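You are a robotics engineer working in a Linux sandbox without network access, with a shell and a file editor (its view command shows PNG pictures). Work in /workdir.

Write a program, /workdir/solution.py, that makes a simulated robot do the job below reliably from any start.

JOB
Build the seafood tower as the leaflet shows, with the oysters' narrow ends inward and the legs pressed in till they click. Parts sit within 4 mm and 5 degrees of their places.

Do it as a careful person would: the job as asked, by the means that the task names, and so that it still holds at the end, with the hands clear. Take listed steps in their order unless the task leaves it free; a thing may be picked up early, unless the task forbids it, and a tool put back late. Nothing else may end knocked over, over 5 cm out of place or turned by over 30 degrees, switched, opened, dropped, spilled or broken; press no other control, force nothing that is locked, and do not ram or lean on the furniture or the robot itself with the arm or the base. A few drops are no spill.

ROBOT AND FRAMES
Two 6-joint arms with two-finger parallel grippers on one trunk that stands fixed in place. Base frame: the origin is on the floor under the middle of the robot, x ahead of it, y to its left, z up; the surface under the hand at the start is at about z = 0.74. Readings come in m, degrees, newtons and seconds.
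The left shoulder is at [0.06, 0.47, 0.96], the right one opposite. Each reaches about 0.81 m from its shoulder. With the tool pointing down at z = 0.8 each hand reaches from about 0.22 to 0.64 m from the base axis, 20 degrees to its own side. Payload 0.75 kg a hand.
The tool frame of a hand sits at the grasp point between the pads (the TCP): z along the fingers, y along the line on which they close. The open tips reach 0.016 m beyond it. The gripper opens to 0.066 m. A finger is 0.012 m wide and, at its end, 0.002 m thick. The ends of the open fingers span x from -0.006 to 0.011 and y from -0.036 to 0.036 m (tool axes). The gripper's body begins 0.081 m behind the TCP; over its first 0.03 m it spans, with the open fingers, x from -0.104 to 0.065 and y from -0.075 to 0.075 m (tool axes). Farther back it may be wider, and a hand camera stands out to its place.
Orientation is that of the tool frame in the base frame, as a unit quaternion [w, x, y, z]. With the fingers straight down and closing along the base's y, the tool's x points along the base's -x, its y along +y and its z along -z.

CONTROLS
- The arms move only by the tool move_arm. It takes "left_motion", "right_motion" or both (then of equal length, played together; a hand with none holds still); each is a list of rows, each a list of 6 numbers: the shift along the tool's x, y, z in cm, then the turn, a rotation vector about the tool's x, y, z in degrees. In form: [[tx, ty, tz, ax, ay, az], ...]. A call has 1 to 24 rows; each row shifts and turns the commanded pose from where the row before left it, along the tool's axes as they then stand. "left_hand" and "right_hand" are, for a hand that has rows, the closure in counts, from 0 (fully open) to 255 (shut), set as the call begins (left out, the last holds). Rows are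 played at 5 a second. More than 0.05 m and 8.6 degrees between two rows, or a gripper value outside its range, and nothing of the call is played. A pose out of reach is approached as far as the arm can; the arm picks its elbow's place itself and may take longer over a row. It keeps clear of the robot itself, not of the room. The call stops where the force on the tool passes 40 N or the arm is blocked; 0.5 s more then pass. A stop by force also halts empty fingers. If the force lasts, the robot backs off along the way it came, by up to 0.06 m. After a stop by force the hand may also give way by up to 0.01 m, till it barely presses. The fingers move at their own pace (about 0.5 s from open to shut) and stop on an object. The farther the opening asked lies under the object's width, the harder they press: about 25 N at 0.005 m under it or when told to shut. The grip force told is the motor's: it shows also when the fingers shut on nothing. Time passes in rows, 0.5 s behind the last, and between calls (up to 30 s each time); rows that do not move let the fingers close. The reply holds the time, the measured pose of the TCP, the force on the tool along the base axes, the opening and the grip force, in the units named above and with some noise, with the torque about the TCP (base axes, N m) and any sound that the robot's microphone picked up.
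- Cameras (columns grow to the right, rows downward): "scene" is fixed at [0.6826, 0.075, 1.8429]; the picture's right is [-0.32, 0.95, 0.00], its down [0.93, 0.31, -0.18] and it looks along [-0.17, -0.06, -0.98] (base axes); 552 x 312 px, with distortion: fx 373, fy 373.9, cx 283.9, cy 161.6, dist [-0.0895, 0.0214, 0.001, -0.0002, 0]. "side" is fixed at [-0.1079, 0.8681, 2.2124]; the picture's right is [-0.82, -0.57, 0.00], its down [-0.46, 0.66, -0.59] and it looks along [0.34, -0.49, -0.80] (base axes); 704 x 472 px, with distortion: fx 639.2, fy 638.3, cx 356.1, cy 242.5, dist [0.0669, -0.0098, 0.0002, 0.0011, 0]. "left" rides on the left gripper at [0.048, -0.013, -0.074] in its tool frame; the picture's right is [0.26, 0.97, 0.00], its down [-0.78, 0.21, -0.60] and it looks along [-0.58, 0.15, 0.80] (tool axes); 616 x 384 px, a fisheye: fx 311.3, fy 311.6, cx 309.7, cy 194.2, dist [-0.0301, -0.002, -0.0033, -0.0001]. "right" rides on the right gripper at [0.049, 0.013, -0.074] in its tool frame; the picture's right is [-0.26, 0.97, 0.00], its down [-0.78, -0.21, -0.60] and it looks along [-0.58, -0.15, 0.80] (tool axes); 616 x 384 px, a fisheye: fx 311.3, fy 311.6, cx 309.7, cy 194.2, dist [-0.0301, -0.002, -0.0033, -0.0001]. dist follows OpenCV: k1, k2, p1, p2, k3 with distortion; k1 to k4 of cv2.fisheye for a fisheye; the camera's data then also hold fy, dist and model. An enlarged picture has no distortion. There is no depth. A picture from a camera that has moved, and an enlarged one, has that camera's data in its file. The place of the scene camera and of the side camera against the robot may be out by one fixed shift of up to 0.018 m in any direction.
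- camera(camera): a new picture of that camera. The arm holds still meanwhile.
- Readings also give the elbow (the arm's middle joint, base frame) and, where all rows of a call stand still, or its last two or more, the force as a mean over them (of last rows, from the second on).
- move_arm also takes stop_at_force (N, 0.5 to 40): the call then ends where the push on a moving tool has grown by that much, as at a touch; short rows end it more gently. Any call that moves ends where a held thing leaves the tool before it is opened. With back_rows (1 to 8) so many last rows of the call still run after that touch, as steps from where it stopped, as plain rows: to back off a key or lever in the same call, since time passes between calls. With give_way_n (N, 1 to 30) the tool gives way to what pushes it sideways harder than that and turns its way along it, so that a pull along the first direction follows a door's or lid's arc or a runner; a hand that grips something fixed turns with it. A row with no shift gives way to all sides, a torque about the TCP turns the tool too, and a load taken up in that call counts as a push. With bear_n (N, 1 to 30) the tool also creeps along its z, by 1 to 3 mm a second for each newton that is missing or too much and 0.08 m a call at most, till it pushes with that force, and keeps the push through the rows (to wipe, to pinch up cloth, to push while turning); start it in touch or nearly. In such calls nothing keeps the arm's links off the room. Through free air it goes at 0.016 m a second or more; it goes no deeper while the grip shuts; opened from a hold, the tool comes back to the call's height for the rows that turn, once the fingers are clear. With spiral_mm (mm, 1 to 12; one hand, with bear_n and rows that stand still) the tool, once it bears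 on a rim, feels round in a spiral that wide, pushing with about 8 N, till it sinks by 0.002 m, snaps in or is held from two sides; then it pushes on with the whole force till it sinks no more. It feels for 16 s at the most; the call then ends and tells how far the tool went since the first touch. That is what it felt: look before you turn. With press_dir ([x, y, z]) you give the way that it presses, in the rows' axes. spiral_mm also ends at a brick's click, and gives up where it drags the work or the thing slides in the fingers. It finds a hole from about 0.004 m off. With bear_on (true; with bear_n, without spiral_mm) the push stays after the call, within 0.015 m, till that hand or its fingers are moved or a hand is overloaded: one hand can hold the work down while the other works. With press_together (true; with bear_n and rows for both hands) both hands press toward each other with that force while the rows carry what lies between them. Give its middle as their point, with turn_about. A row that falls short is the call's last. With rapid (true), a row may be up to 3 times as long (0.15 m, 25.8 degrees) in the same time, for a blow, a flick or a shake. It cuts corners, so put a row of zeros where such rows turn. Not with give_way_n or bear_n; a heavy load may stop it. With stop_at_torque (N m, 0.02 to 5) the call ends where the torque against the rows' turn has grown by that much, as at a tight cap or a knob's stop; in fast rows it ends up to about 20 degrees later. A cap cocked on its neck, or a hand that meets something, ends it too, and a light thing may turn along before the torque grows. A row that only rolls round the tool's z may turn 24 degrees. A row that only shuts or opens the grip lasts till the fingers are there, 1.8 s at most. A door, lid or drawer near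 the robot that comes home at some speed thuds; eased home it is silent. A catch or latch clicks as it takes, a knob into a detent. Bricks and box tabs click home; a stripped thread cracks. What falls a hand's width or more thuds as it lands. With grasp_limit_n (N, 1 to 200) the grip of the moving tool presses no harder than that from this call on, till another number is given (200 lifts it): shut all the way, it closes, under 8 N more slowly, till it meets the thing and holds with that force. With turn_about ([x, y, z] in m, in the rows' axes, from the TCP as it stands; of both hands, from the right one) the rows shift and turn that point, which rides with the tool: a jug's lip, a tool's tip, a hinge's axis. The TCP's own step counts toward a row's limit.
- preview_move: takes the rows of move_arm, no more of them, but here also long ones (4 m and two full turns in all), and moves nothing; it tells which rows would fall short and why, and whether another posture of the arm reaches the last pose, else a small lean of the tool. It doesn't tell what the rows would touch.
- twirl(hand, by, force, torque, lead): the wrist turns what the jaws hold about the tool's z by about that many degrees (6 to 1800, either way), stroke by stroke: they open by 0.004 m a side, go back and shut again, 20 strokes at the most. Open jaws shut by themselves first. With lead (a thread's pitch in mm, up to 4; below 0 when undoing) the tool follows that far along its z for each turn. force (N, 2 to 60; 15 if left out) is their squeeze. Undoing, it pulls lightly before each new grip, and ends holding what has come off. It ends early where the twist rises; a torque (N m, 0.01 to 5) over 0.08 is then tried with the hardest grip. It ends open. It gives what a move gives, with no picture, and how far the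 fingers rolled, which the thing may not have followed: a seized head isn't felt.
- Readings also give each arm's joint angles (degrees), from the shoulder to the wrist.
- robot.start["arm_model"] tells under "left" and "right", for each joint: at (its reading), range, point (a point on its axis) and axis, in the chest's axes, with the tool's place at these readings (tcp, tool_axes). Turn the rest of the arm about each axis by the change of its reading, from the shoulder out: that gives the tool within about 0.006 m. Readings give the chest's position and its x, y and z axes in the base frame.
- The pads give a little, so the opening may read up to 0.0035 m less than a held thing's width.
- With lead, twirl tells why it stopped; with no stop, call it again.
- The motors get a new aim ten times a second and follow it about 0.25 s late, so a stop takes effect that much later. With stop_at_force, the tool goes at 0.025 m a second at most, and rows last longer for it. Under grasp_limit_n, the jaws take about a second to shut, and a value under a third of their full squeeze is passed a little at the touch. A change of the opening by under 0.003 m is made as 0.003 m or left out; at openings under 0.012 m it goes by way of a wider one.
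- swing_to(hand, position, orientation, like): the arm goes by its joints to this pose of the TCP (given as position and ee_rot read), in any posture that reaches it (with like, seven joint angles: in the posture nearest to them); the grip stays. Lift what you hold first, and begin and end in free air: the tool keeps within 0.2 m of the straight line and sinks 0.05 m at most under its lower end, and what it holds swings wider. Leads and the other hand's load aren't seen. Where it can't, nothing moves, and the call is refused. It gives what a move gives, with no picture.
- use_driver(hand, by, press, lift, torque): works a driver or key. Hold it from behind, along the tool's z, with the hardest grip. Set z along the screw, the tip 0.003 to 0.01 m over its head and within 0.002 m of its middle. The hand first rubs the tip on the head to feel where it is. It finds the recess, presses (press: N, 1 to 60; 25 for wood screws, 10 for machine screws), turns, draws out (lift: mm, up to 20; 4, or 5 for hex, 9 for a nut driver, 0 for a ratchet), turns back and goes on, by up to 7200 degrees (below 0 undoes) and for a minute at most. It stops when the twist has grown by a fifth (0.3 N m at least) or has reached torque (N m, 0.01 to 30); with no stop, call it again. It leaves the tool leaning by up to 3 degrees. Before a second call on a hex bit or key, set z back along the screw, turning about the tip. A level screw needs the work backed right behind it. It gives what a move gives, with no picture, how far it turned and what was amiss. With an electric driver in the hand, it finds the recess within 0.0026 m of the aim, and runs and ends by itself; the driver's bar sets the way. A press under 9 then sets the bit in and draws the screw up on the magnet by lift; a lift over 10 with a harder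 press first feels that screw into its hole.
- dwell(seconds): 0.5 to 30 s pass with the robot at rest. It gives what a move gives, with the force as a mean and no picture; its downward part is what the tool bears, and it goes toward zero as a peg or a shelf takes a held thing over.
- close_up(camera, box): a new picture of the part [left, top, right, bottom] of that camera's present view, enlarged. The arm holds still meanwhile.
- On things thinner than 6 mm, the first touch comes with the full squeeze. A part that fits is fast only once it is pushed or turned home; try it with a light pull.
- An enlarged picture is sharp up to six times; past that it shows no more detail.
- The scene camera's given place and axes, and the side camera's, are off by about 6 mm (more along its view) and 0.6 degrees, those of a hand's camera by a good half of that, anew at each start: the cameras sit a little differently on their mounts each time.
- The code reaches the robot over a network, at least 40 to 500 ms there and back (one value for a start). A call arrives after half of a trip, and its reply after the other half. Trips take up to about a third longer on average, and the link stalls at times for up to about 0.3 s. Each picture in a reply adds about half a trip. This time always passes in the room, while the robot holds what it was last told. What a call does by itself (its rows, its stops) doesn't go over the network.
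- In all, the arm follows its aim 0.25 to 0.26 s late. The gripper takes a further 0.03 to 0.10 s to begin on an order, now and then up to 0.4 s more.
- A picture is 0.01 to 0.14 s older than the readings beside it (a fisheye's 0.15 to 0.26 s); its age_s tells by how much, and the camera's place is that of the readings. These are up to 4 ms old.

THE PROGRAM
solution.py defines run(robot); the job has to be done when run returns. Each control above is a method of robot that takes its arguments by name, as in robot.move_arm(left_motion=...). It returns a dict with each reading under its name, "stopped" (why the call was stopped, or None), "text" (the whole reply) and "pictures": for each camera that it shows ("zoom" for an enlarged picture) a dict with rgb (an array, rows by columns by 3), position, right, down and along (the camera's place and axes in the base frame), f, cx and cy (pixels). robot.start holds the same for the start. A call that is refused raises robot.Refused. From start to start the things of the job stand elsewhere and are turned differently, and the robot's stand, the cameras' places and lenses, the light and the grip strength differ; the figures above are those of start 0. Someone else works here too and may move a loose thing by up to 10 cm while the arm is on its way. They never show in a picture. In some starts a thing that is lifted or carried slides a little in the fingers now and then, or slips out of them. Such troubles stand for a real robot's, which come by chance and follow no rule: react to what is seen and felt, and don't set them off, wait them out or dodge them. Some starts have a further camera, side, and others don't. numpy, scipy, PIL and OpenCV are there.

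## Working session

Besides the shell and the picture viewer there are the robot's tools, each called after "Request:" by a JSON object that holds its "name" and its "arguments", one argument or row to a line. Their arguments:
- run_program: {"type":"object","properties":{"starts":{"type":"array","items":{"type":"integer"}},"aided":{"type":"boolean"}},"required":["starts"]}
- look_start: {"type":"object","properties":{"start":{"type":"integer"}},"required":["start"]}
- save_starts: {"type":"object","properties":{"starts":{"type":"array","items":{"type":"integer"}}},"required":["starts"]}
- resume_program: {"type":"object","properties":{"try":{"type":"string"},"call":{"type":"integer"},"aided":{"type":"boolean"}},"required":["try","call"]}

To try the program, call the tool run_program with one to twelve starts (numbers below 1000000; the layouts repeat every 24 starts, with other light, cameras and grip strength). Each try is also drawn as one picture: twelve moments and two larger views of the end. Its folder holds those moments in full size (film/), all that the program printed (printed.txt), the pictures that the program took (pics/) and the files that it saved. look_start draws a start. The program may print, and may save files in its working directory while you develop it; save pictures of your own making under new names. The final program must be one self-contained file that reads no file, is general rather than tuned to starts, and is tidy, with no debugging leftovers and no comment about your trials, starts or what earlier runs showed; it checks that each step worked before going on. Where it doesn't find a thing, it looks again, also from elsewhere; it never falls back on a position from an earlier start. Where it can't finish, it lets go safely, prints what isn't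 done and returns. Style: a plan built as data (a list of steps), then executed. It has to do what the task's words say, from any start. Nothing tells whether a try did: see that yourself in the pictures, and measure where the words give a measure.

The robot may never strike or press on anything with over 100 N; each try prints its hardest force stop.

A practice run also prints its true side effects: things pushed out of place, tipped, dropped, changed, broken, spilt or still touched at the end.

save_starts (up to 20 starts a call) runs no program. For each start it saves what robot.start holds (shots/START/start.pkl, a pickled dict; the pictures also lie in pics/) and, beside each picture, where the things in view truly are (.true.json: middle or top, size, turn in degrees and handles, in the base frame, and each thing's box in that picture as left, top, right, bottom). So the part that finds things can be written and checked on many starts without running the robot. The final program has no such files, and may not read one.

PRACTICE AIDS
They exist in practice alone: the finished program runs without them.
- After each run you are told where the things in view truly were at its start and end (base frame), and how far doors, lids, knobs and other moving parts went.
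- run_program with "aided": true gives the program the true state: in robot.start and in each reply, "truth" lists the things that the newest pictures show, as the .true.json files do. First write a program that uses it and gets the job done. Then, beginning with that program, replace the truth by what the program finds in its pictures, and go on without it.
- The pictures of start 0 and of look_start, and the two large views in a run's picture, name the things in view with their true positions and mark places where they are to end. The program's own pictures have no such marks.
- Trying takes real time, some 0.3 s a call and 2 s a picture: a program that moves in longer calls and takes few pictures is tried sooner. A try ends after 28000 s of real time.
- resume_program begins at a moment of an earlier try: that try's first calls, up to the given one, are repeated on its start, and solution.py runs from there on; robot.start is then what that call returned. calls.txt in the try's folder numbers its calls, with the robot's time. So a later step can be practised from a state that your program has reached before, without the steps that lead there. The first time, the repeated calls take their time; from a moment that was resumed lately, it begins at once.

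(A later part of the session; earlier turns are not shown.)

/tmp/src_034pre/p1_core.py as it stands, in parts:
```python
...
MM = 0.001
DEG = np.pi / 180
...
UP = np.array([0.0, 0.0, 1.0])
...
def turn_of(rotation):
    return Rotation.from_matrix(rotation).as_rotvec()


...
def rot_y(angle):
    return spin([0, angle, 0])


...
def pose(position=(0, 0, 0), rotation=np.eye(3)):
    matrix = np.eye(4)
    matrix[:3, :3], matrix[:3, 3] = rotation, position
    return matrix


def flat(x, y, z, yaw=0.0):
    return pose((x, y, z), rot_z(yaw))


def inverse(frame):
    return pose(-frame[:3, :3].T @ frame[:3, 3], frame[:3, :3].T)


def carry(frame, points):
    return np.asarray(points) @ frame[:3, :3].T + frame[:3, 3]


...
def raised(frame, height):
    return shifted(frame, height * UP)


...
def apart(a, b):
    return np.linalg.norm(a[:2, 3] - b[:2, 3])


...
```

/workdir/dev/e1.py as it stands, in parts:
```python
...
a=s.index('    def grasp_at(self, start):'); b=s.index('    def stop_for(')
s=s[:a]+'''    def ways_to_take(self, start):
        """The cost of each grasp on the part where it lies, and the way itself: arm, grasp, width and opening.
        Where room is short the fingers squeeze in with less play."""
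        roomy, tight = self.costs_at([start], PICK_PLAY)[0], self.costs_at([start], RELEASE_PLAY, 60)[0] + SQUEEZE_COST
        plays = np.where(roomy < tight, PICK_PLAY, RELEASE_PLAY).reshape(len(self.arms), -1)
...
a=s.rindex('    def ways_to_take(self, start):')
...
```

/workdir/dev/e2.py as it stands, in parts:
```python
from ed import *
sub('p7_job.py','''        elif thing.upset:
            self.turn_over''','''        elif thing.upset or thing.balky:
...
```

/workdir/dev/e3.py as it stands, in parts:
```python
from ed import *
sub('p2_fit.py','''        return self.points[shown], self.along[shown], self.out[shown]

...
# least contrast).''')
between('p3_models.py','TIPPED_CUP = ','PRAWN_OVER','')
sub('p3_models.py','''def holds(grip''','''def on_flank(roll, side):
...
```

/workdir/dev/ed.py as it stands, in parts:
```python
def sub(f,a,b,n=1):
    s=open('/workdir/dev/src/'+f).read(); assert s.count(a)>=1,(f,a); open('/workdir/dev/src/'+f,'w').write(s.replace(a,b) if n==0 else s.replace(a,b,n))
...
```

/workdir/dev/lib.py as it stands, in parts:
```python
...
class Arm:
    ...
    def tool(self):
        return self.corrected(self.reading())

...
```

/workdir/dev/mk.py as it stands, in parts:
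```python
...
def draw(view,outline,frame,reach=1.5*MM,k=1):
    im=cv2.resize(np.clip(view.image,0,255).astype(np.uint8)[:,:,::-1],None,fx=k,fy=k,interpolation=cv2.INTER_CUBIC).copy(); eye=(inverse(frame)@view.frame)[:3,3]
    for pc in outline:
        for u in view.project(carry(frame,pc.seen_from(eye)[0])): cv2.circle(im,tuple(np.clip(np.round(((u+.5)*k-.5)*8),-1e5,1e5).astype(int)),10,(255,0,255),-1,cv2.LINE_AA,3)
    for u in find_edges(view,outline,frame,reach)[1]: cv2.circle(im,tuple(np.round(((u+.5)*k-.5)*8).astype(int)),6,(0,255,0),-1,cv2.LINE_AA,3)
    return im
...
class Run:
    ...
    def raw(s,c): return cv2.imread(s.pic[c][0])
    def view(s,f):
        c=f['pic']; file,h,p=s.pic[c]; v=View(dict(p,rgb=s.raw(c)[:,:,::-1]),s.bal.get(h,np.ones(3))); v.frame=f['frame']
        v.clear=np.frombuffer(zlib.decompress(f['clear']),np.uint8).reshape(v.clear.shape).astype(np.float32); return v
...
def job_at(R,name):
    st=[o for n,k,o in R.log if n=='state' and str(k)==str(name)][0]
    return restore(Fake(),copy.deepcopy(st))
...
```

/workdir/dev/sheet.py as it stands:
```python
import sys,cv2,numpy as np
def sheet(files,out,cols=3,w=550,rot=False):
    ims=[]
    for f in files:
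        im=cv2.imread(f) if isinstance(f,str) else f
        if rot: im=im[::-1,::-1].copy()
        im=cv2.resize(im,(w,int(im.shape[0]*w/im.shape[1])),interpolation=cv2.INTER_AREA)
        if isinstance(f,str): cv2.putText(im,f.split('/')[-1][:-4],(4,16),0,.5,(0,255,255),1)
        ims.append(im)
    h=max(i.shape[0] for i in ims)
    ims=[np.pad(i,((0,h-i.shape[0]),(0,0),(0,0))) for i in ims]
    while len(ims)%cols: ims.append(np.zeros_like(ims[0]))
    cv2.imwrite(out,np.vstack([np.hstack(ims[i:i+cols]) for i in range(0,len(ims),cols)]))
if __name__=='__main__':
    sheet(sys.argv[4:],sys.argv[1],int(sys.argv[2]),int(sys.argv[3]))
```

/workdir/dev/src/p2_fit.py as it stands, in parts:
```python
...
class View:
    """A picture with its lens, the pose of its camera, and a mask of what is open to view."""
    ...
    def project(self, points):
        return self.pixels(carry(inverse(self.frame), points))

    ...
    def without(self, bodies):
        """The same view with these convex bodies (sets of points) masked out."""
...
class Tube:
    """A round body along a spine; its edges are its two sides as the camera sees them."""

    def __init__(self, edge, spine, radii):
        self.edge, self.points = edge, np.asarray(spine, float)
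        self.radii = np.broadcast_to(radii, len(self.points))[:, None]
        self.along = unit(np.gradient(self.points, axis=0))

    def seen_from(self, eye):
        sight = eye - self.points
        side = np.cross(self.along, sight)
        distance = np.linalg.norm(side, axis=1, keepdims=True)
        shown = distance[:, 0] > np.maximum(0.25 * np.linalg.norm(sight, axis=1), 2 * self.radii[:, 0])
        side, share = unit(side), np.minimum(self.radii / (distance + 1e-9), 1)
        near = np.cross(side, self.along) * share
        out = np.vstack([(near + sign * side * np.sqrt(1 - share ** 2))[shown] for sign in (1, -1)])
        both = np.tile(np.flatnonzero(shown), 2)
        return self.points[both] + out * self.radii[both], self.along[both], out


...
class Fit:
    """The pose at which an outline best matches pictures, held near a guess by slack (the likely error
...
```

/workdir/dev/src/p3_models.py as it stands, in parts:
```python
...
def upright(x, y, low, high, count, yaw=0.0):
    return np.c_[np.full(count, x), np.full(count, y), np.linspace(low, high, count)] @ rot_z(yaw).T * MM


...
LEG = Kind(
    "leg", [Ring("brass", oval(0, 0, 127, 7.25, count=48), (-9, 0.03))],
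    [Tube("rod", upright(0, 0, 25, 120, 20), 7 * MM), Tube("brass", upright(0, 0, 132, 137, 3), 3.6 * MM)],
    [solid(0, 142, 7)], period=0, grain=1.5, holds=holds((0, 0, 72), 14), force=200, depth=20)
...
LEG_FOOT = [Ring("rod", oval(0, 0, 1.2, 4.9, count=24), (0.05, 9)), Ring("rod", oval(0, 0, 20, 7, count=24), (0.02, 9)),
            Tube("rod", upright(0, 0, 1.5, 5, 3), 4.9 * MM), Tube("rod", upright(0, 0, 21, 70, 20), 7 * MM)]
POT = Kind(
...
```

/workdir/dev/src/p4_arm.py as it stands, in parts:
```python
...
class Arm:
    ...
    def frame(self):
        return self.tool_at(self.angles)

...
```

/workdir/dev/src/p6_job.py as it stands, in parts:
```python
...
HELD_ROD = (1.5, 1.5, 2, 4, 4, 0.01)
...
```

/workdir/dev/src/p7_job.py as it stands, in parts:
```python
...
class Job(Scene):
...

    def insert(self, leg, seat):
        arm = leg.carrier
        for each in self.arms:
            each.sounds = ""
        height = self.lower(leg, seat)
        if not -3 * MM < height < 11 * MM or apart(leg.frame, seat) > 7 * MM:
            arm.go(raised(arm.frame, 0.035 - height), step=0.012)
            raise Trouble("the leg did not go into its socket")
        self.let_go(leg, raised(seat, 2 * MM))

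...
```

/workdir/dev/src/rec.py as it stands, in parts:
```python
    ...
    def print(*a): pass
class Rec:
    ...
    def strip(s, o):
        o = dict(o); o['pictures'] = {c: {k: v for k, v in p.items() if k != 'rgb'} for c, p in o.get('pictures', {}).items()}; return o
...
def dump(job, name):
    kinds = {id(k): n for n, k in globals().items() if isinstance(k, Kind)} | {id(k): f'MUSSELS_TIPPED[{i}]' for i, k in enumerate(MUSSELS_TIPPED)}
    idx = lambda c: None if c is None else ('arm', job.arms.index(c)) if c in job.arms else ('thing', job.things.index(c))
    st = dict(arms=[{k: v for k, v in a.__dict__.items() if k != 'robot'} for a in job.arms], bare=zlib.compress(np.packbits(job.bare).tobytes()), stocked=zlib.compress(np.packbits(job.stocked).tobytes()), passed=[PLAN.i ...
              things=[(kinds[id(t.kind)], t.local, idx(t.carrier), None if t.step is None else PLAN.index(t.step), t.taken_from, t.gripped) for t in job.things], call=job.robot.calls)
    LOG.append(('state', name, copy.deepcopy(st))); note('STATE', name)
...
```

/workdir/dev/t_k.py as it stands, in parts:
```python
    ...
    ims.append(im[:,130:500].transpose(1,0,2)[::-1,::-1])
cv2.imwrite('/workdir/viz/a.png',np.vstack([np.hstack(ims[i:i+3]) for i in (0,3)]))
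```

```bash
cd /workdir/dev; cat > t_m.py <<'P'
from mk import *
R=Run(sys.argv[1]); ims=[]
for c in map(int,sys.argv[2:]):
    fs=[f for f in R.fits if f['pic']==c and f['kind']=='leg']
    if not fs: ims.append(cv2.resize(R.raw(c),(460,460))); continue
    f=max(fs,key=lambda f:f['matched']); v=R.view(f); ol=LEG_FOOT if f['slack']==HELD_ROD else LEG.outline; im=draw(v,ol,f['out'],k=3)
    u=(v.project(carry(f['out'],[0,0,.025 if ol is LEG_FOOT else .12]))*3).astype(int); im=np.pad(im,((230,230),(230,230),(0,0)))[u[1]:u[1]+460,u[0]:u[0]+460].copy(); cv2.putText(im,f"{c} {f['share']:.2f}",(4,20),0,.7,(0,255,255),2); ims.append(im)
cv2.imwrite('/workdir/viz/a.png',cv2.resize(np.vstack([np.hstack((ims+[0*ims[0]]*4)[i:i+4]) for i in range(0,len(ims),4)]),None,fx=.8,fy=.8,interpolation=cv2.INTER_AREA))
P
OMP_NUM_THREADS=1 python t_m.py 034_start98 404 407 418 420 430 442 489 501
```

```text
(no output)
```

View /workdir/viz/a.png

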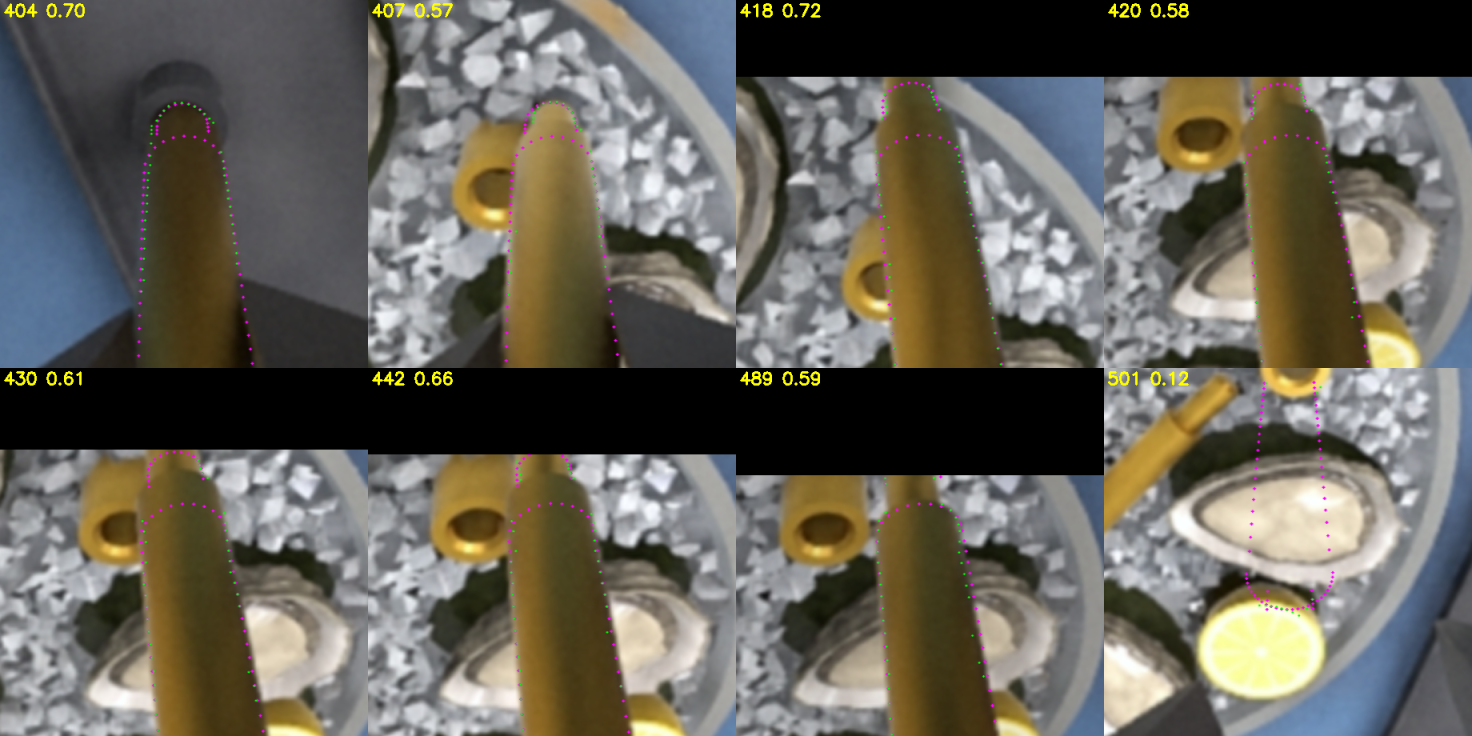

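```bash
cd /workdir/dev; cat > t_p.py <<'P'
import glob,re,numpy as np
nums=lambda s:[float(x) for x in re.findall(r'-?\d+\.?\d*',s)]
E=[]
for d in sorted(glob.glob('/workdir/runs/0[23]*')):
    if int(d.split('/')[-1][:3])<24 or not glob.glob(d+'/notes.txt'): continue
    cur=None
    for l in open(d+'/notes.txt'):
        c,k,*r=l.split(None,2)+['']; r=r[0]
        if k=='plan':
            cur=dict(run=d[-11:].strip('/'),c=c,plan=r.split()[1:3],held=[],seq=[],fail=0,share=[]) if r.startswith('leg') else None
            if cur: E.append(cur)
        elif cur is None: continue
        elif k=='held': cur['held'].append(nums(r)); cur['seq'].append('H%.0f'%nums(r)[4]+('/z%.0f'%nums(r)[2] if abs(nums(r)[2])>2 else ''))
        elif k=='fit' and r.startswith('leg'): cur['share'].append(nums(r)[0])
        elif k in('place','down'): n=nums(r); cur['seq'].append('%.0f(%.0f)'%(n[-2],n[-1])); cur.setdefault('h',[]).append((n[-2],n[-1]))
        elif k=='TROUBLE': cur['fail']+=1; cur['seq'].append('!')
        elif k=='presser': cur=None
E=[e for e in E if e['held']]
print(len(E),'fails',sum(e['fail']>0 for e in E))
P=np.array([e['held'][0][4] for e in E]); print('first swivel',np.histogram(np.abs(P),[0,1,2,3,4,6,10,99])[0])
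for e in E:
    stall=any(h>15 and f>3.5 for h,f in e.get('h',[]))
    if e['fail'] or stall or abs(e['held'][0][4])>3.5: print(e['run'],e['c'],*e['plan'],' '.join(e['seq'])[:150])
P
python t_p.py
```

```text
184 fails 6
first swivel [119  58   5   1   1   0   0]
024_start26 461 right 0 H-1 H0 2(20) 20(12) 20(12) ! H-0 0(17) 13(1) 8(0) 4(1) 1(5) 1(10) 1(11)
024_start37 341 right -20 H-1 H-0 1(18) 19(-2) 19(0) ! H-0 0(18) 10(1) 10(-2) 5(-2) 1(5) 2(3) 2(3)
025_start58 360 right 0 H-2 H0 -1(20) 19(6) 9(0) 5(2) 2(9) 3(3) 2(8)
026_start52 416 right -10 H-0 H-0 20(-0) 18(6) 14(0) 6(1) 2(1) 2(4) 1(11)
026_start53 373 right -15 H-1 H-1 18(-2) 18(4) 8(-1) 2(6) 2(-2) 2(-1)
026_start56 407 right 0 H0 H-0 28(8) 28(8) 28(13) ! H5 17(-2) 11(1) 8(6) 8(10) 8(12)
026_start57 325 right -15 H-1 H-1 18(-2) 17(5) 11(1) 6(0) 1(3) 1(6) 1(10)
032_start78 421 right -5 H0 H-0 19(3) 18(8) 7(1) 2(3) 2(3) 2(8)
032_start82 320 right -10 H-1 H-0 17(-2) 15(4) 5(1) -0(4)
033_start83 399 right 0 H-0 H-0 19(4) 13(1) 8(2) 2(2) 2(11) 2(13)
34_start101 418 right -5 H-0 H4 21(-1) 21(9) 21(8) ! H-4 20(-2) 13(1) 3(-0) 2(10) 2(12)
034_start95 494 right -10 H1 H-0 20(0) 20(6) 20(9) ! H-0 18(-1) 11(1) 6(2) 5(6) 2(3) 1(6) 1(7)
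034_start98 392 right -10 H4 H1 21(4) 21(7) 21(11) ! H20/z-3 H-0 33(10) 33(4) 33(3) ! H1 32(10) 32(8) 32(13) ! H0 17(-2) 14(3) 14(7) 14(10) ! H1 18(-0) 14(5) 13(9) 13(10) ! H-0
```

```bash
cd /workdir/dev; python - <<'P'
from ed import *
sub('p2_fit.py','''    """A round body along a spine; its edges are its two sides as the camera sees them."""

    def __init__(self, edge, spine, radii):
        self.edge, self.points = edge, np.asarray(spine, float)
''','''    """A round body along a spine; its edges are its two sides as the camera sees them, where the sine
    between the spine and the line of sight is over least."""

    def __init__(self, edge, spine, radii, least=0.25):
        self.edge, self.points, self.least = edge, np.asarray(spine, float), least
''')
sub('p2_fit.py','np.maximum(0.25 * np.linalg.norm(sight, axis=1)','np.maximum(self.least * np.linalg.norm(sight, axis=1)')
sub('p3_models.py','''Tube("rod", upright(0, 0, 1.5, 5, 3), 4.9 * MM), Tube("rod", upright(0, 0, 21, 70, 20), 7 * MM)]''',
'''Tube("rod", upright(0, 0, 1.5, 15, 10), 4.9 * MM, 4.8 / np.hypot(5, np.linspace(18.5, 5, 10))),
            Tube("rod", upright(0, 0, 21, 70, 26), 7 * MM)]''')
P
cat > t_q.py <<'P'
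from mk import *
def go(name,cs):
  R=Run(name)
  for c in cs:
    fs=[f for f in R.fits if f['pic']==c and f['kind']=='leg' and f['slack']==HELD_ROD]
    if not fs: continue
    f=fs[0]; v=R.view(f).without(f['hidden']); a=job_at(R,'ready').arms[0]; tool=v.frame@inverse(a.mount)
    first=[g for g in R.fits if g['kind']=='leg' and g['slack']==HELD_ROD and g['pic']<=c and g['pic']>=cs[0]][0]; nominal=inverse(first['frame']@inverse(a.mount))@first['guess']
    res=[]
    for slid in (0,5,10,15,20):
      for pv in range(-48,49,6):
        g=tool@pose(rotation=rot_y(pv*DEG))@nominal@flat(0,0,-slid*MM)
        fit=Fit([v],LEG_FOOT,g,HELD_ROD,5*MM,inverse(inverse(tool)@g)[:3,3]); d=inverse(tool@nominal)@fit.frame
        res.append((fit.matched*fit.share,fit.matched,round(fit.share,2),round(turn_of(d[:3,:3])[1]/DEG),round(float(carry(inverse(fit.frame),tool[:3,3])[2]-inverse(nominal)[2,3])/MM)))
    res.sort(reverse=True); print(name[-3:],c,[r[1:] for r in res[:4]])
go('034_start98',[404,407,418,420,430,442,453,465,476,489])
go('026_start56',list(range(407,440)))
go('034_start101',list(range(418,450)))
P
OMP_NUM_THREADS=1 python t_q.py
```

```text
t98 404 [(65, 0.81, -2, 20), (65, 0.79, -1, 20), (62, 0.78, -1, 16), (62, 0.76, 1, 21)]
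t98 407 [(56, 0.68, 0, 21), (47, 0.6, -2, 16), (47, 0.6, -3, 20), (47, 0.59, 1, 15)]
t98 418 [(67, 0.84, 21, 21), (66, 0.82, 21, 21), (64, 0.8, 23, 17), (60, 0.75, 24, 16)]
t98 420 [(61, 0.76, 22, 21), (61, 0.75, 20, 21), (58, 0.75, 22, 20), (56, 0.65, 19, 20)]
t98 430 [(57, 0.74, 22, 21), (54, 0.72, 23, 20), (52, 0.62, 19, 20), (51, 0.6, 18, 20)]
t98 442 [(55, 0.71, 22, 21), (56, 0.69, 20, 20), (53, 0.71, 23, 20), (53, 0.68, 25, 16)]
t98 453 [(49, 0.73, 25, 21), (51, 0.66, 22, 20), (47, 0.7, 26, 20), (48, 0.6, 24, 15)]
t98 465 [(56, 0.8, 25, 21), (54, 0.76, 26, 21), (51, 0.7, 26, 15), (52, 0.67, 22, 20)]
t98 476 [(55, 0.77, 26, 20), (52, 0.73, 27, 16), (51, 0.74, 25, 21), (52, 0.69, 23, 20)]
t98 489 [(66, 0.85, 21, 21), (65, 0.83, 22, 21), (60, 0.77, 24, 17), (58, 0.7, 19, 21)]
t56 419 [(59, 0.91, -3, 21), (57, 0.89, -3, 20), (53, 0.85, -2, 16), (51, 0.84, -2, 16)]
t56 422 [(50, 0.78, -3, 20), (48, 0.76, -4, 21), (47, 0.77, -3, 16), (45, 0.71, -2, 15)]
t56 432 [(49, 0.71, 2, 15), (48, 0.72, 3, 14), (48, 0.72, 3, 10), (46, 0.74, 4, 6)]
101 432 [(62, 0.95, -3, 15), (59, 0.91, -3, 15), (56, 0.9, -2, 10), (55, 0.92, -2, 10)]
101 435 [(26, 0.38, -5, 20), (25, 0.38, -4, 15), (22, 0.37, -3, 10), (21, 0.36, -6, 15)]
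101 437 [(28, 0.46, 5, 0), (29, 0.44, 1, 10), (28, 0.4, 0, 15), (26, 0.42, 1, 5)]
101 447 [(39, 0.6, -3, 15), (39, 0.6, -3, 15), (38, 0.58, -4, 20), (35, 0.56, -2, 10)]
```

```bash
cd /workdir/dev; cat > leg_set.py <<'P'
from mk import *
import re
out=[]
for d in sorted(glob.glob('/workdir/runs/0[23]*')):
    name=d.split('/')[-1]
    if int(name[:3])<24: continue
    try: R=Run(name); a={x.hand:x for x in job_at(R,'ready').arms}; L=open(d+'/notes.txt').read().split('\n')
    except Exception: continue
    plans=[int(l.split()[0]) for l in L if ' plan leg' in l]; seen=set(); nominal={}
    for f in R.fits:
        if f['kind']!='leg' or f['slack']!=HELD_ROD or f['pic'] in seen: continue
        seen.add(f['pic']); p=max([q for q in plans if q<f['pic']],default=None)
        if p is None: continue
        tool=f['frame']@inverse(a[R.pic[f['pic']][1]].mount); k=p in nominal; nominal.setdefault(p,inverse(tool)@f['guess'])
        end=[int(l.split()[0]) for l in L if ' presser' in l and int(l.split()[0])>p][:1]
        hs=[float(re.findall(r'-?\d+\.?\d*',l)[-2]) for l in L if ' down ' in l and end and p<int(l.split()[0])<=end[0]]
        v=R.view(f).without(f['hidden']); v.image=v.image.astype(np.float16); v.clear=v.clear>.5
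        out.append(dict(name=name,pic=f['pic'],view=v.__dict__,tool=tool,nominal=nominal[p],h=hs[-1] if hs else None,later=k))
pickle.dump(out,open('/tmp/legs.pkl','wb')); print(len(out)); print(np.histogram([o['h'] for o in out if o['h'] is not None and not o['later']],[-9,-1,0,1,2,3,4,6,8,10,20]))
P
OMP_NUM_THREADS=1 python leg_set.py
cat > t_q.py <<'P'
from mk import *
from multiprocessing import Pool
S=pickle.load(open('/tmp/legs.pkl','rb')); SL=(1,1,6,4,4,.01); OL=LEG_FOOT; PV=(0,); SLID=(0,7,14,21); KEY=lambda f:f.share; RE=6
exec(sys.argv[1])
def one(o):
    v=View.__new__(View); v.__dict__.update(o['view']); v.image=v.image.astype(np.float32); v.clear=v.clear.astype(np.float32); tool,nominal=o['tool'],o['nominal']; res=[]
    for slid in SLID:
      for pv in (PV if not(o['name']=='034_start98' and o['pic']>410) else (15,22,30)):
        g=tool@pose(rotation=rot_y(pv*DEG))@nominal@flat(0,0,-slid*MM)
        fit=Fit([v],OL,g,SL,RE*MM,inverse(inverse(tool)@g)[:3,3]); d=inverse(tool@nominal)@fit.frame
        res.append((KEY(fit),fit.share,turn_of(d[:3,:3])[1]/DEG,float(carry(inverse(fit.frame),tool[:3,3])[2]-inverse(nominal)[2,3])/MM))
    return res
with Pool(2) as p: O=p.map(one,S)
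pickle.dump(O,open('/tmp/legs_out.pkl','wb'))
B=np.array([max(r) for r in O]); Z=np.array([r[0] for r in O]); ok=np.array([o['h'] is not None and o['h']<3 for o in S])
for nm,A in (('best',B),('from0',Z)): print(nm,'slide',np.percentile(A[ok,3],[1,5,25,50,75,95,99]).round(1),'pivot',np.percentile(A[ok,2],[1,5,50,95,99]).round(1),'share',np.percentile(A[ok,1],[1,5,50]).round(2))
for o,b,z,k in zip(S,B,Z,ok):
    if (o['h'] or 0)>4 and o['pic']<445 or k and abs(b[3])>6: print(o['name'][-7:],o['pic'],o['h'],b[1:].round(2),z[1:].round(2))
P
OMP_NUM_THREADS=1 python t_q.py pass | cut -c1-150 | head -40
```

```text
386
(array([ 1,  8, 43, 73, 43, 11,  2,  2,  0,  1]), array([-9, -1,  0,  1,  2,  3,  4,  6,  8, 10, 20]))
best slide [-1.9 -0.5  1.9  5.1  9.1 17.5 21.6] pivot [-4.3 -3.4 -1.8  0.1  2.8] share [0.34 0.51 0.84]
from0 slide [-1.9 -0.6  1.1  2.3  3.5  5.   6. ] pivot [-2.8 -2.4 -1.2  1.1  2.3] share [0.3  0.48 0.82]
start26 473 0.87 [ 0.93 -2.48  9.16] [ 0.91 -1.68  4.74]
start26 475 0.87 [ 0.79 -4.26 21.02] [ 0.61 -1.38  0.79]
start26 486 0.87 [ 0.72 -4.26 19.27] [ 0.59 -1.76  0.09]
start35 359 2.04 [ 0.93 -3.79 18.39] [ 0.89 -1.51  3.88]
start35 398 1.67 [ 0.83 -3.51 18.6 ] [ 0.75 -1.15  2.8 ]
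start35 400 1.67 [ 0.78 -2.63 11.52] [ 0.78 -1.17  3.19]
start37 403 1.76 [ 0.93 -1.59  8.56] [ 0.92 -0.58  3.85]
start37 405 1.76 [ 0.61 -1.38  6.79] [ 0.56 -0.57  2.71]
start51 446 1.12 [ 0.94 -1.91  7.44] [ 0.94 -1.22  3.55]
start52 473 1.53 [ 0.94 -3.1  10.42] [ 0.94 -1.74  4.28]
start53 527 0.47 [ 0.96 -1.55  9.28] [ 0.94 -0.51  4.71]
start53 563 2.06 [ 0.92 -1.97 12.74] [ 0.91 -0.19  3.86]
start54 366 -6.13 [ 0.72 -1.37 25.95] [ 0.65 -0.33  7.57]
start54 368 -6.13 [ 0.32 -0.1  22.26] [ 0.26 -0.36  1.1 ]
start54 370 -6.13 [ 0.33  0.54 22.75] [0.28 0.09 1.67]
start54 439 2.44 [ 0.9  -1.76  8.03] [ 0.85 -1.    4.8 ]
start54 442 2.44 [ 0.47 -2.57 12.1 ] [ 0.42 -0.4   1.3 ]
start55 392 1.74 [ 0.9  -3.27 10.51] [ 0.89 -1.24  1.72]
start55 431 1.5 [ 0.86 -3.37 19.55] [ 0.81 -0.66  2.76]
start56 395 0.15 [ 0.84 -3.19 12.92] [ 0.8  -1.69  1.95]
start56 431 0.41 [ 0.94 -2.79  6.41] [ 0.9  -2.02  2.21]
start56 433 0.41 [ 0.82 -2.72  6.56] [ 0.72 -1.92  1.97]
start58 335 2.05 [ 0.93 -3.38  6.99] [ 0.89 -2.54  3.49]
start58 372 2.44 [ 0.96 -2.98  6.56] [ 0.94 -2.49  3.01]
start58 375 2.44 [ 0.63 -3.91 10.73] [ 0.59 -2.25 -0.04]
start58 411 0.39 [ 0.89 -2.28 10.08] [ 0.85 -1.    2.61]
start60 418 0.42 [ 0.93 -2.5  10.43] [ 0.92 -1.05  2.41]
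start62 337 2.28 [ 0.93 -1.18  6.76] [ 0.93 -0.58  4.55]
start62 415 2.83 [ 0.91 -1.68 10.58] [ 0.91 -0.8   6.28]
start62 417 2.83 [ 0.75 -1.55  9.6 ] [ 0.72 -0.82  5.93]
start63 443 0.79 [ 0.95 -3.03  7.85] [ 0.93 -2.34  4.35]
start63 478 0.45 [ 0.91 -4.2  14.76] [ 0.83 -1.77  1.54]
start64 513 1.17 [ 0.82 -2.69 12.01] [ 0.75 -1.16  3.61]
start65 517 1.39 [ 0.87 -2.52 12.51] [ 0.85 -1.28  4.31]
start52 428 1.13 [ 0.97 -2.66  8.73] [ 0.94 -1.34  3.29]
start52 477 1.35 [ 0.91 -2.11  9.81] [ 0.91 -0.9   3.18]
start53 427 1.2 [ 0.92 -3.21  7.88] [ 0.92 -2.41  4.41]
start53 464 1.87 [ 0.86 -1.77  7.22] [ 0.8  -0.72  2.32]
```

```bash
cd /workdir/dev; python - <<'P'
from ed import *
sub('p2_fit.py','''    """A round body along a spine; its edges are its two sides as the camera sees them, where the sine
    between the spine and the line of sight is over least."""

    def __init__(self, edge, spine, radii, least=0.25):
        self.edge, self.points, self.least = edge, np.asarray(spine, float), least
''','''    """A round body along a spine; its edges are its two sides as the camera sees them."""

    def __init__(self, edge, spine, radii):
        self.edge, self.points = edge, np.asarray(spine, float)
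''')
sub('p2_fit.py','np.maximum(self.least * np.linalg.norm(sight, axis=1)','np.maximum(0.25 * np.linalg.norm(sight, axis=1)')
sub('p3_models.py','''Tube("rod", upright(0, 0, 1.5, 15, 10), 4.9 * MM, 4.8 / np.hypot(5, np.linspace(18.5, 5, 10))),
            Tube("rod", upright(0, 0, 21, 70, 26), 7 * MM)]''','''Tube("rod", upright(0, 0, 1.5, 5, 3), 4.9 * MM), Tube("rod", upright(0, 0, 21, 70, 20), 7 * MM)]''')
sub('p7_job.py','''    def insert(self, leg, seat):
''','''    def insert(self, leg, seat):
        """A leg that is stopped well above the socket's rim has slid down in the fingers by that much."""
''')
sub('p7_job.py','''        if not -3 * MM < height < 11 * MM or apart(leg.frame, seat) > 7 * MM:
            arm.go(raised(arm.frame, 0.035 - height), step=0.012)
''','''        if not -8 * MM < height < 14.5 * MM or apart(leg.frame, seat) > 7 * MM:
            slide = max(height - LEG.depth - 2 * MM, 0)
            leg.local = leg.local @ pose(-slide * UP)
            arm.go(raised(arm.frame, 0.035 - height + slide), step=0.012)
''')
P
grep -c . /workdir/runs/025_start54/notes.txt; awk '$1>=366 && $1<=392' /workdir/runs/025_start54/notes.txt | grep "down\|place\|held\|TROUBLE\|press\|>>" | sed -E 's/ +/ /g' | cut -c1-60 | tr '\n' '|'; echo; ./tr.sh 034_start94 "" 2300; ./tr.sh 034_start99 "" 2600
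```

```text
1956
366 held [-1.19 -4.66 -0.7 ] [-3.46 1.16 0. ]|368 held [-18.44 -32.44 10.47] [-25.57 14.43 0.38]|370 held [-10. -18.78 3.87] [-14.21 7.21 0.33]|372 held [-0.75 -2.89 0.17] [-2.16 0.3 -0. ]|377 place 5.40 [ 6.21 -9.75 9.82]|378 down [ 3.99 -10.08 -6.13] 1.60|380 presser right -20 9.64|390 TROUBLE the leg does not stand in its socket|
== 034_start94
719 DROP pr 49 [535 106 966]|724 pr L 0 5 32 47 17 96|gap 30|741 pr R 0 0 32 47 0 0|gap 30|765 pr L 0 0 32 47 0 106|gap 31|786 pr R 5 5 32 47 10 44|gap 30|809 pr L 0 0 32 47 0 95|gap 30|827 pr R 20 0 32 47 7 25|gap 30|855 mu L 15 0 27 42 9 88|gap 25|871 DROP mu 37 [602 187 939]|881 hunt mu SIDE [627 209]|883 mu L -39 10 27 42 65 192|gap 25|897 DROP mu 23 [695 191 895]|903 mu L 45 0 48 63 138 340|gap 23|925 mu R 10 0 27 42 2 5|gap 24|roll -0|951 mu L -10 0 27 42 2 102|gap 24|971 mu R 0 5 27 42 9 27|gap 24|roll 1|994 TURN mu SIDE L -5 53 60 tilt 28 [488 208 772] 35|gap 52|1010 TURN mu SIDE L -5 52 60 tilt 28 [488 208 776] 9|1017 mu L 0 0 27 42 0 90|gap 24|1036 mu R 20 0 27 42 9 26|gap 25|      2 roll 0|

== 034_start99
487 DROP pr 77 [426 192 904]|497 pr L 10 0 44 59 163 392|gap 42|506 !L  held thing left the tool|511 pr L -10 -5 32 47 17 109|gap 30|530 pr R -10 0 32 47 7 9|539 !R arm would meet the robot's body|539 pr R 0 0 32 47 22 23|gap 31|558 pr L 37 0 32 47 20 55|gap 29|580 pr L -5 0 32 47 1 2|gap 31|593 !L  held thing left the tool|598 pr L 30 0 32 47 13 35|gap 31|620 pr R 0 0 32 47 0 0|gap 31|636 !R  held thing L the tool|640 pr R 0 0 32 39 291 291|643 !pr has moved|643 pr R -10 0 32 47 4 6|646 !pr has moved|646 pr L -15 0 32 47 4 9|gap 32|660 !L  held thing left the tool|669 hunt pr OVER [348 -10 883]|671 TURN pr OVER R 40 32 85 tilt 55 [ 399 -335 812 ] 93|gap 42|684 !nogrip pr OVER|684 TURN pr OVER L 35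 32 90 tilt 55 [373 300 819 ] 98|gap 28|698 TURN pr OVER L 35 28 90 tilt 54 [373 300 819 ] 93|700 !L  held thing left the tool|704 pr L -25 0 32 47 10 20|gap 32|716 !L  held thing left the tool|722 pr L -5 0 32 47 16 32|gap 31|748 mu L -32 0 27 42 15 40|gap 25|763 DROP mu 50 [491 188 938]|772 hunt mu OVER [483 169]|774 mu L -32 0 27 42 30 70|gap 25|783 !L  held thing left the tool|787 mu L -42 0 27 42 32 87|gap 25|800 DROP mu 76 [605 206 957]|809 hunt mu SIDE [652 173]|812 mu L 0 0 27 42 0 93|gap 25|830 mu R -5 0 27 42 9 16|gap 25|roll 1|853 TURN mu OVER L 35 26 90 tilt 55 [373 300 819 ] 108|gap 26|866 TURN mu OVER L 35 26 90 tilt 54 [373 300 819 ] 100|875 mu L 15 0 27 42 4 19|gap 25|roll -0|4x 896 !noway to turn the mu SIDE|903 hunt mu SIDE [507 190]|911 hunt mu SIDE [475 176]|923 hunt mu SIDE [513 433]|935 hunt mu SIDE [ 363 -216]|949 hunt mu SIDE [349 426]|959 hunt mu SIDE [ 390 -218]|979 hunt mu SIDE [ 266 -224]|996 hunt mu SIDE [ 344 -217]|1020 hunt mu SIDE [333 422]|1035 hunt mu SIDE [514 431]|1047 hunt mu SIDE [ 359 -216]|1061 hunt mu SIDE [349 426]|1071 hunt mu SIDE [ 412 -218]|1091 hunt mu SIDE [ 339 -166 759 ]|1109 hunt mu SIDE [ 381 -217]|1134 hunt mu SIDE [334 422]|1144 !no mu is to be found|1149 hunt mu SIDE [512 433]|1161 hunt mu SIDE [ 424 -215]|1169 hunt mu SIDE [346 426]|1179 hunt mu SIDE [ 394 -218]|1189 hunt mu SIDE [ 517 -213]|1202 hunt mu SIDE [ 265 -224]|1219 hunt mu SIDE [ 349 -217]|1238 hunt mu SIDE [ 356 -166 759 ]|1252 hunt mu SIDE [277 734]|1263 !no mu is to be found|
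```

```bash
cd /workdir/dev; wc -l src/*.py; cat build.sh; ls ../runs | tail -20; ./build.sh x_all; python -c "import ast;ast.parse(open('/workdir/solution.py').read())"
```

```text
   172 src/p1_core.py
   347 src/p2_fit.py
   142 src/p3_models.py
   221 src/p4_arm.py
   230 src/p5_room.py
   442 src/p6_job.py
   416 src/p7_job.py
   100 src/rec.py
     8 src/x_a.py
     1 src/x_all.py
    25 src/x_b.py
    29 src/x_drop.py
    15 src/x_fall.py
    27 src/x_leg.py
    41 src/x_leg2.py
    16 src/x_leg3.py
    33 src/x_leg4.py
    49 src/x_leg5.py
    14 src/x_n.py
    26 src/x_tip.py
    36 src/x_tip2.py
     1 src/x_top.py
    27 src/x_views.py
  2418 total
#!/bin/bash
# usage: build.sh x_name [run_dir state_name]
cd /workdir/dev/src
cat p1_core.py p2_fit.py p3_models.py p4_arm.py p5_room.py p6_job.py p7_job.py rec.py > /workdir/solution.py
if [ -n "$2" ]; then python - "$2" "$3" >> /workdir/solution.py <<'P'
import sys,pickle,base64,zlib
st=[o for n,k,o in pickle.load(open(f'/workdir/runs/{sys.argv[1]}/log.pkl','rb')) if n=='state' and str(k)==sys.argv[2]][0]
print(f"STATE = pickle.loads(zlib.decompress(base64.b64decode({base64.b64encode(zlib.compress(pickle.dumps(st)))!r})))")
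print('resume at call',st['call'],file=sys.stderr)
P
fi
cat $1.py >> /workdir/solution.py
python -c "exec(open('/workdir/solution.py').read())"
033_start86
033_start87
033_start88
033_start89
033_start90
033_start91
033_start92
033_start93
034_start100
034_start101
034_start102
034_start103
034_start104
034_start105
034_start94
034_start95
034_start96
034_start97
034_start98
034_start99
```

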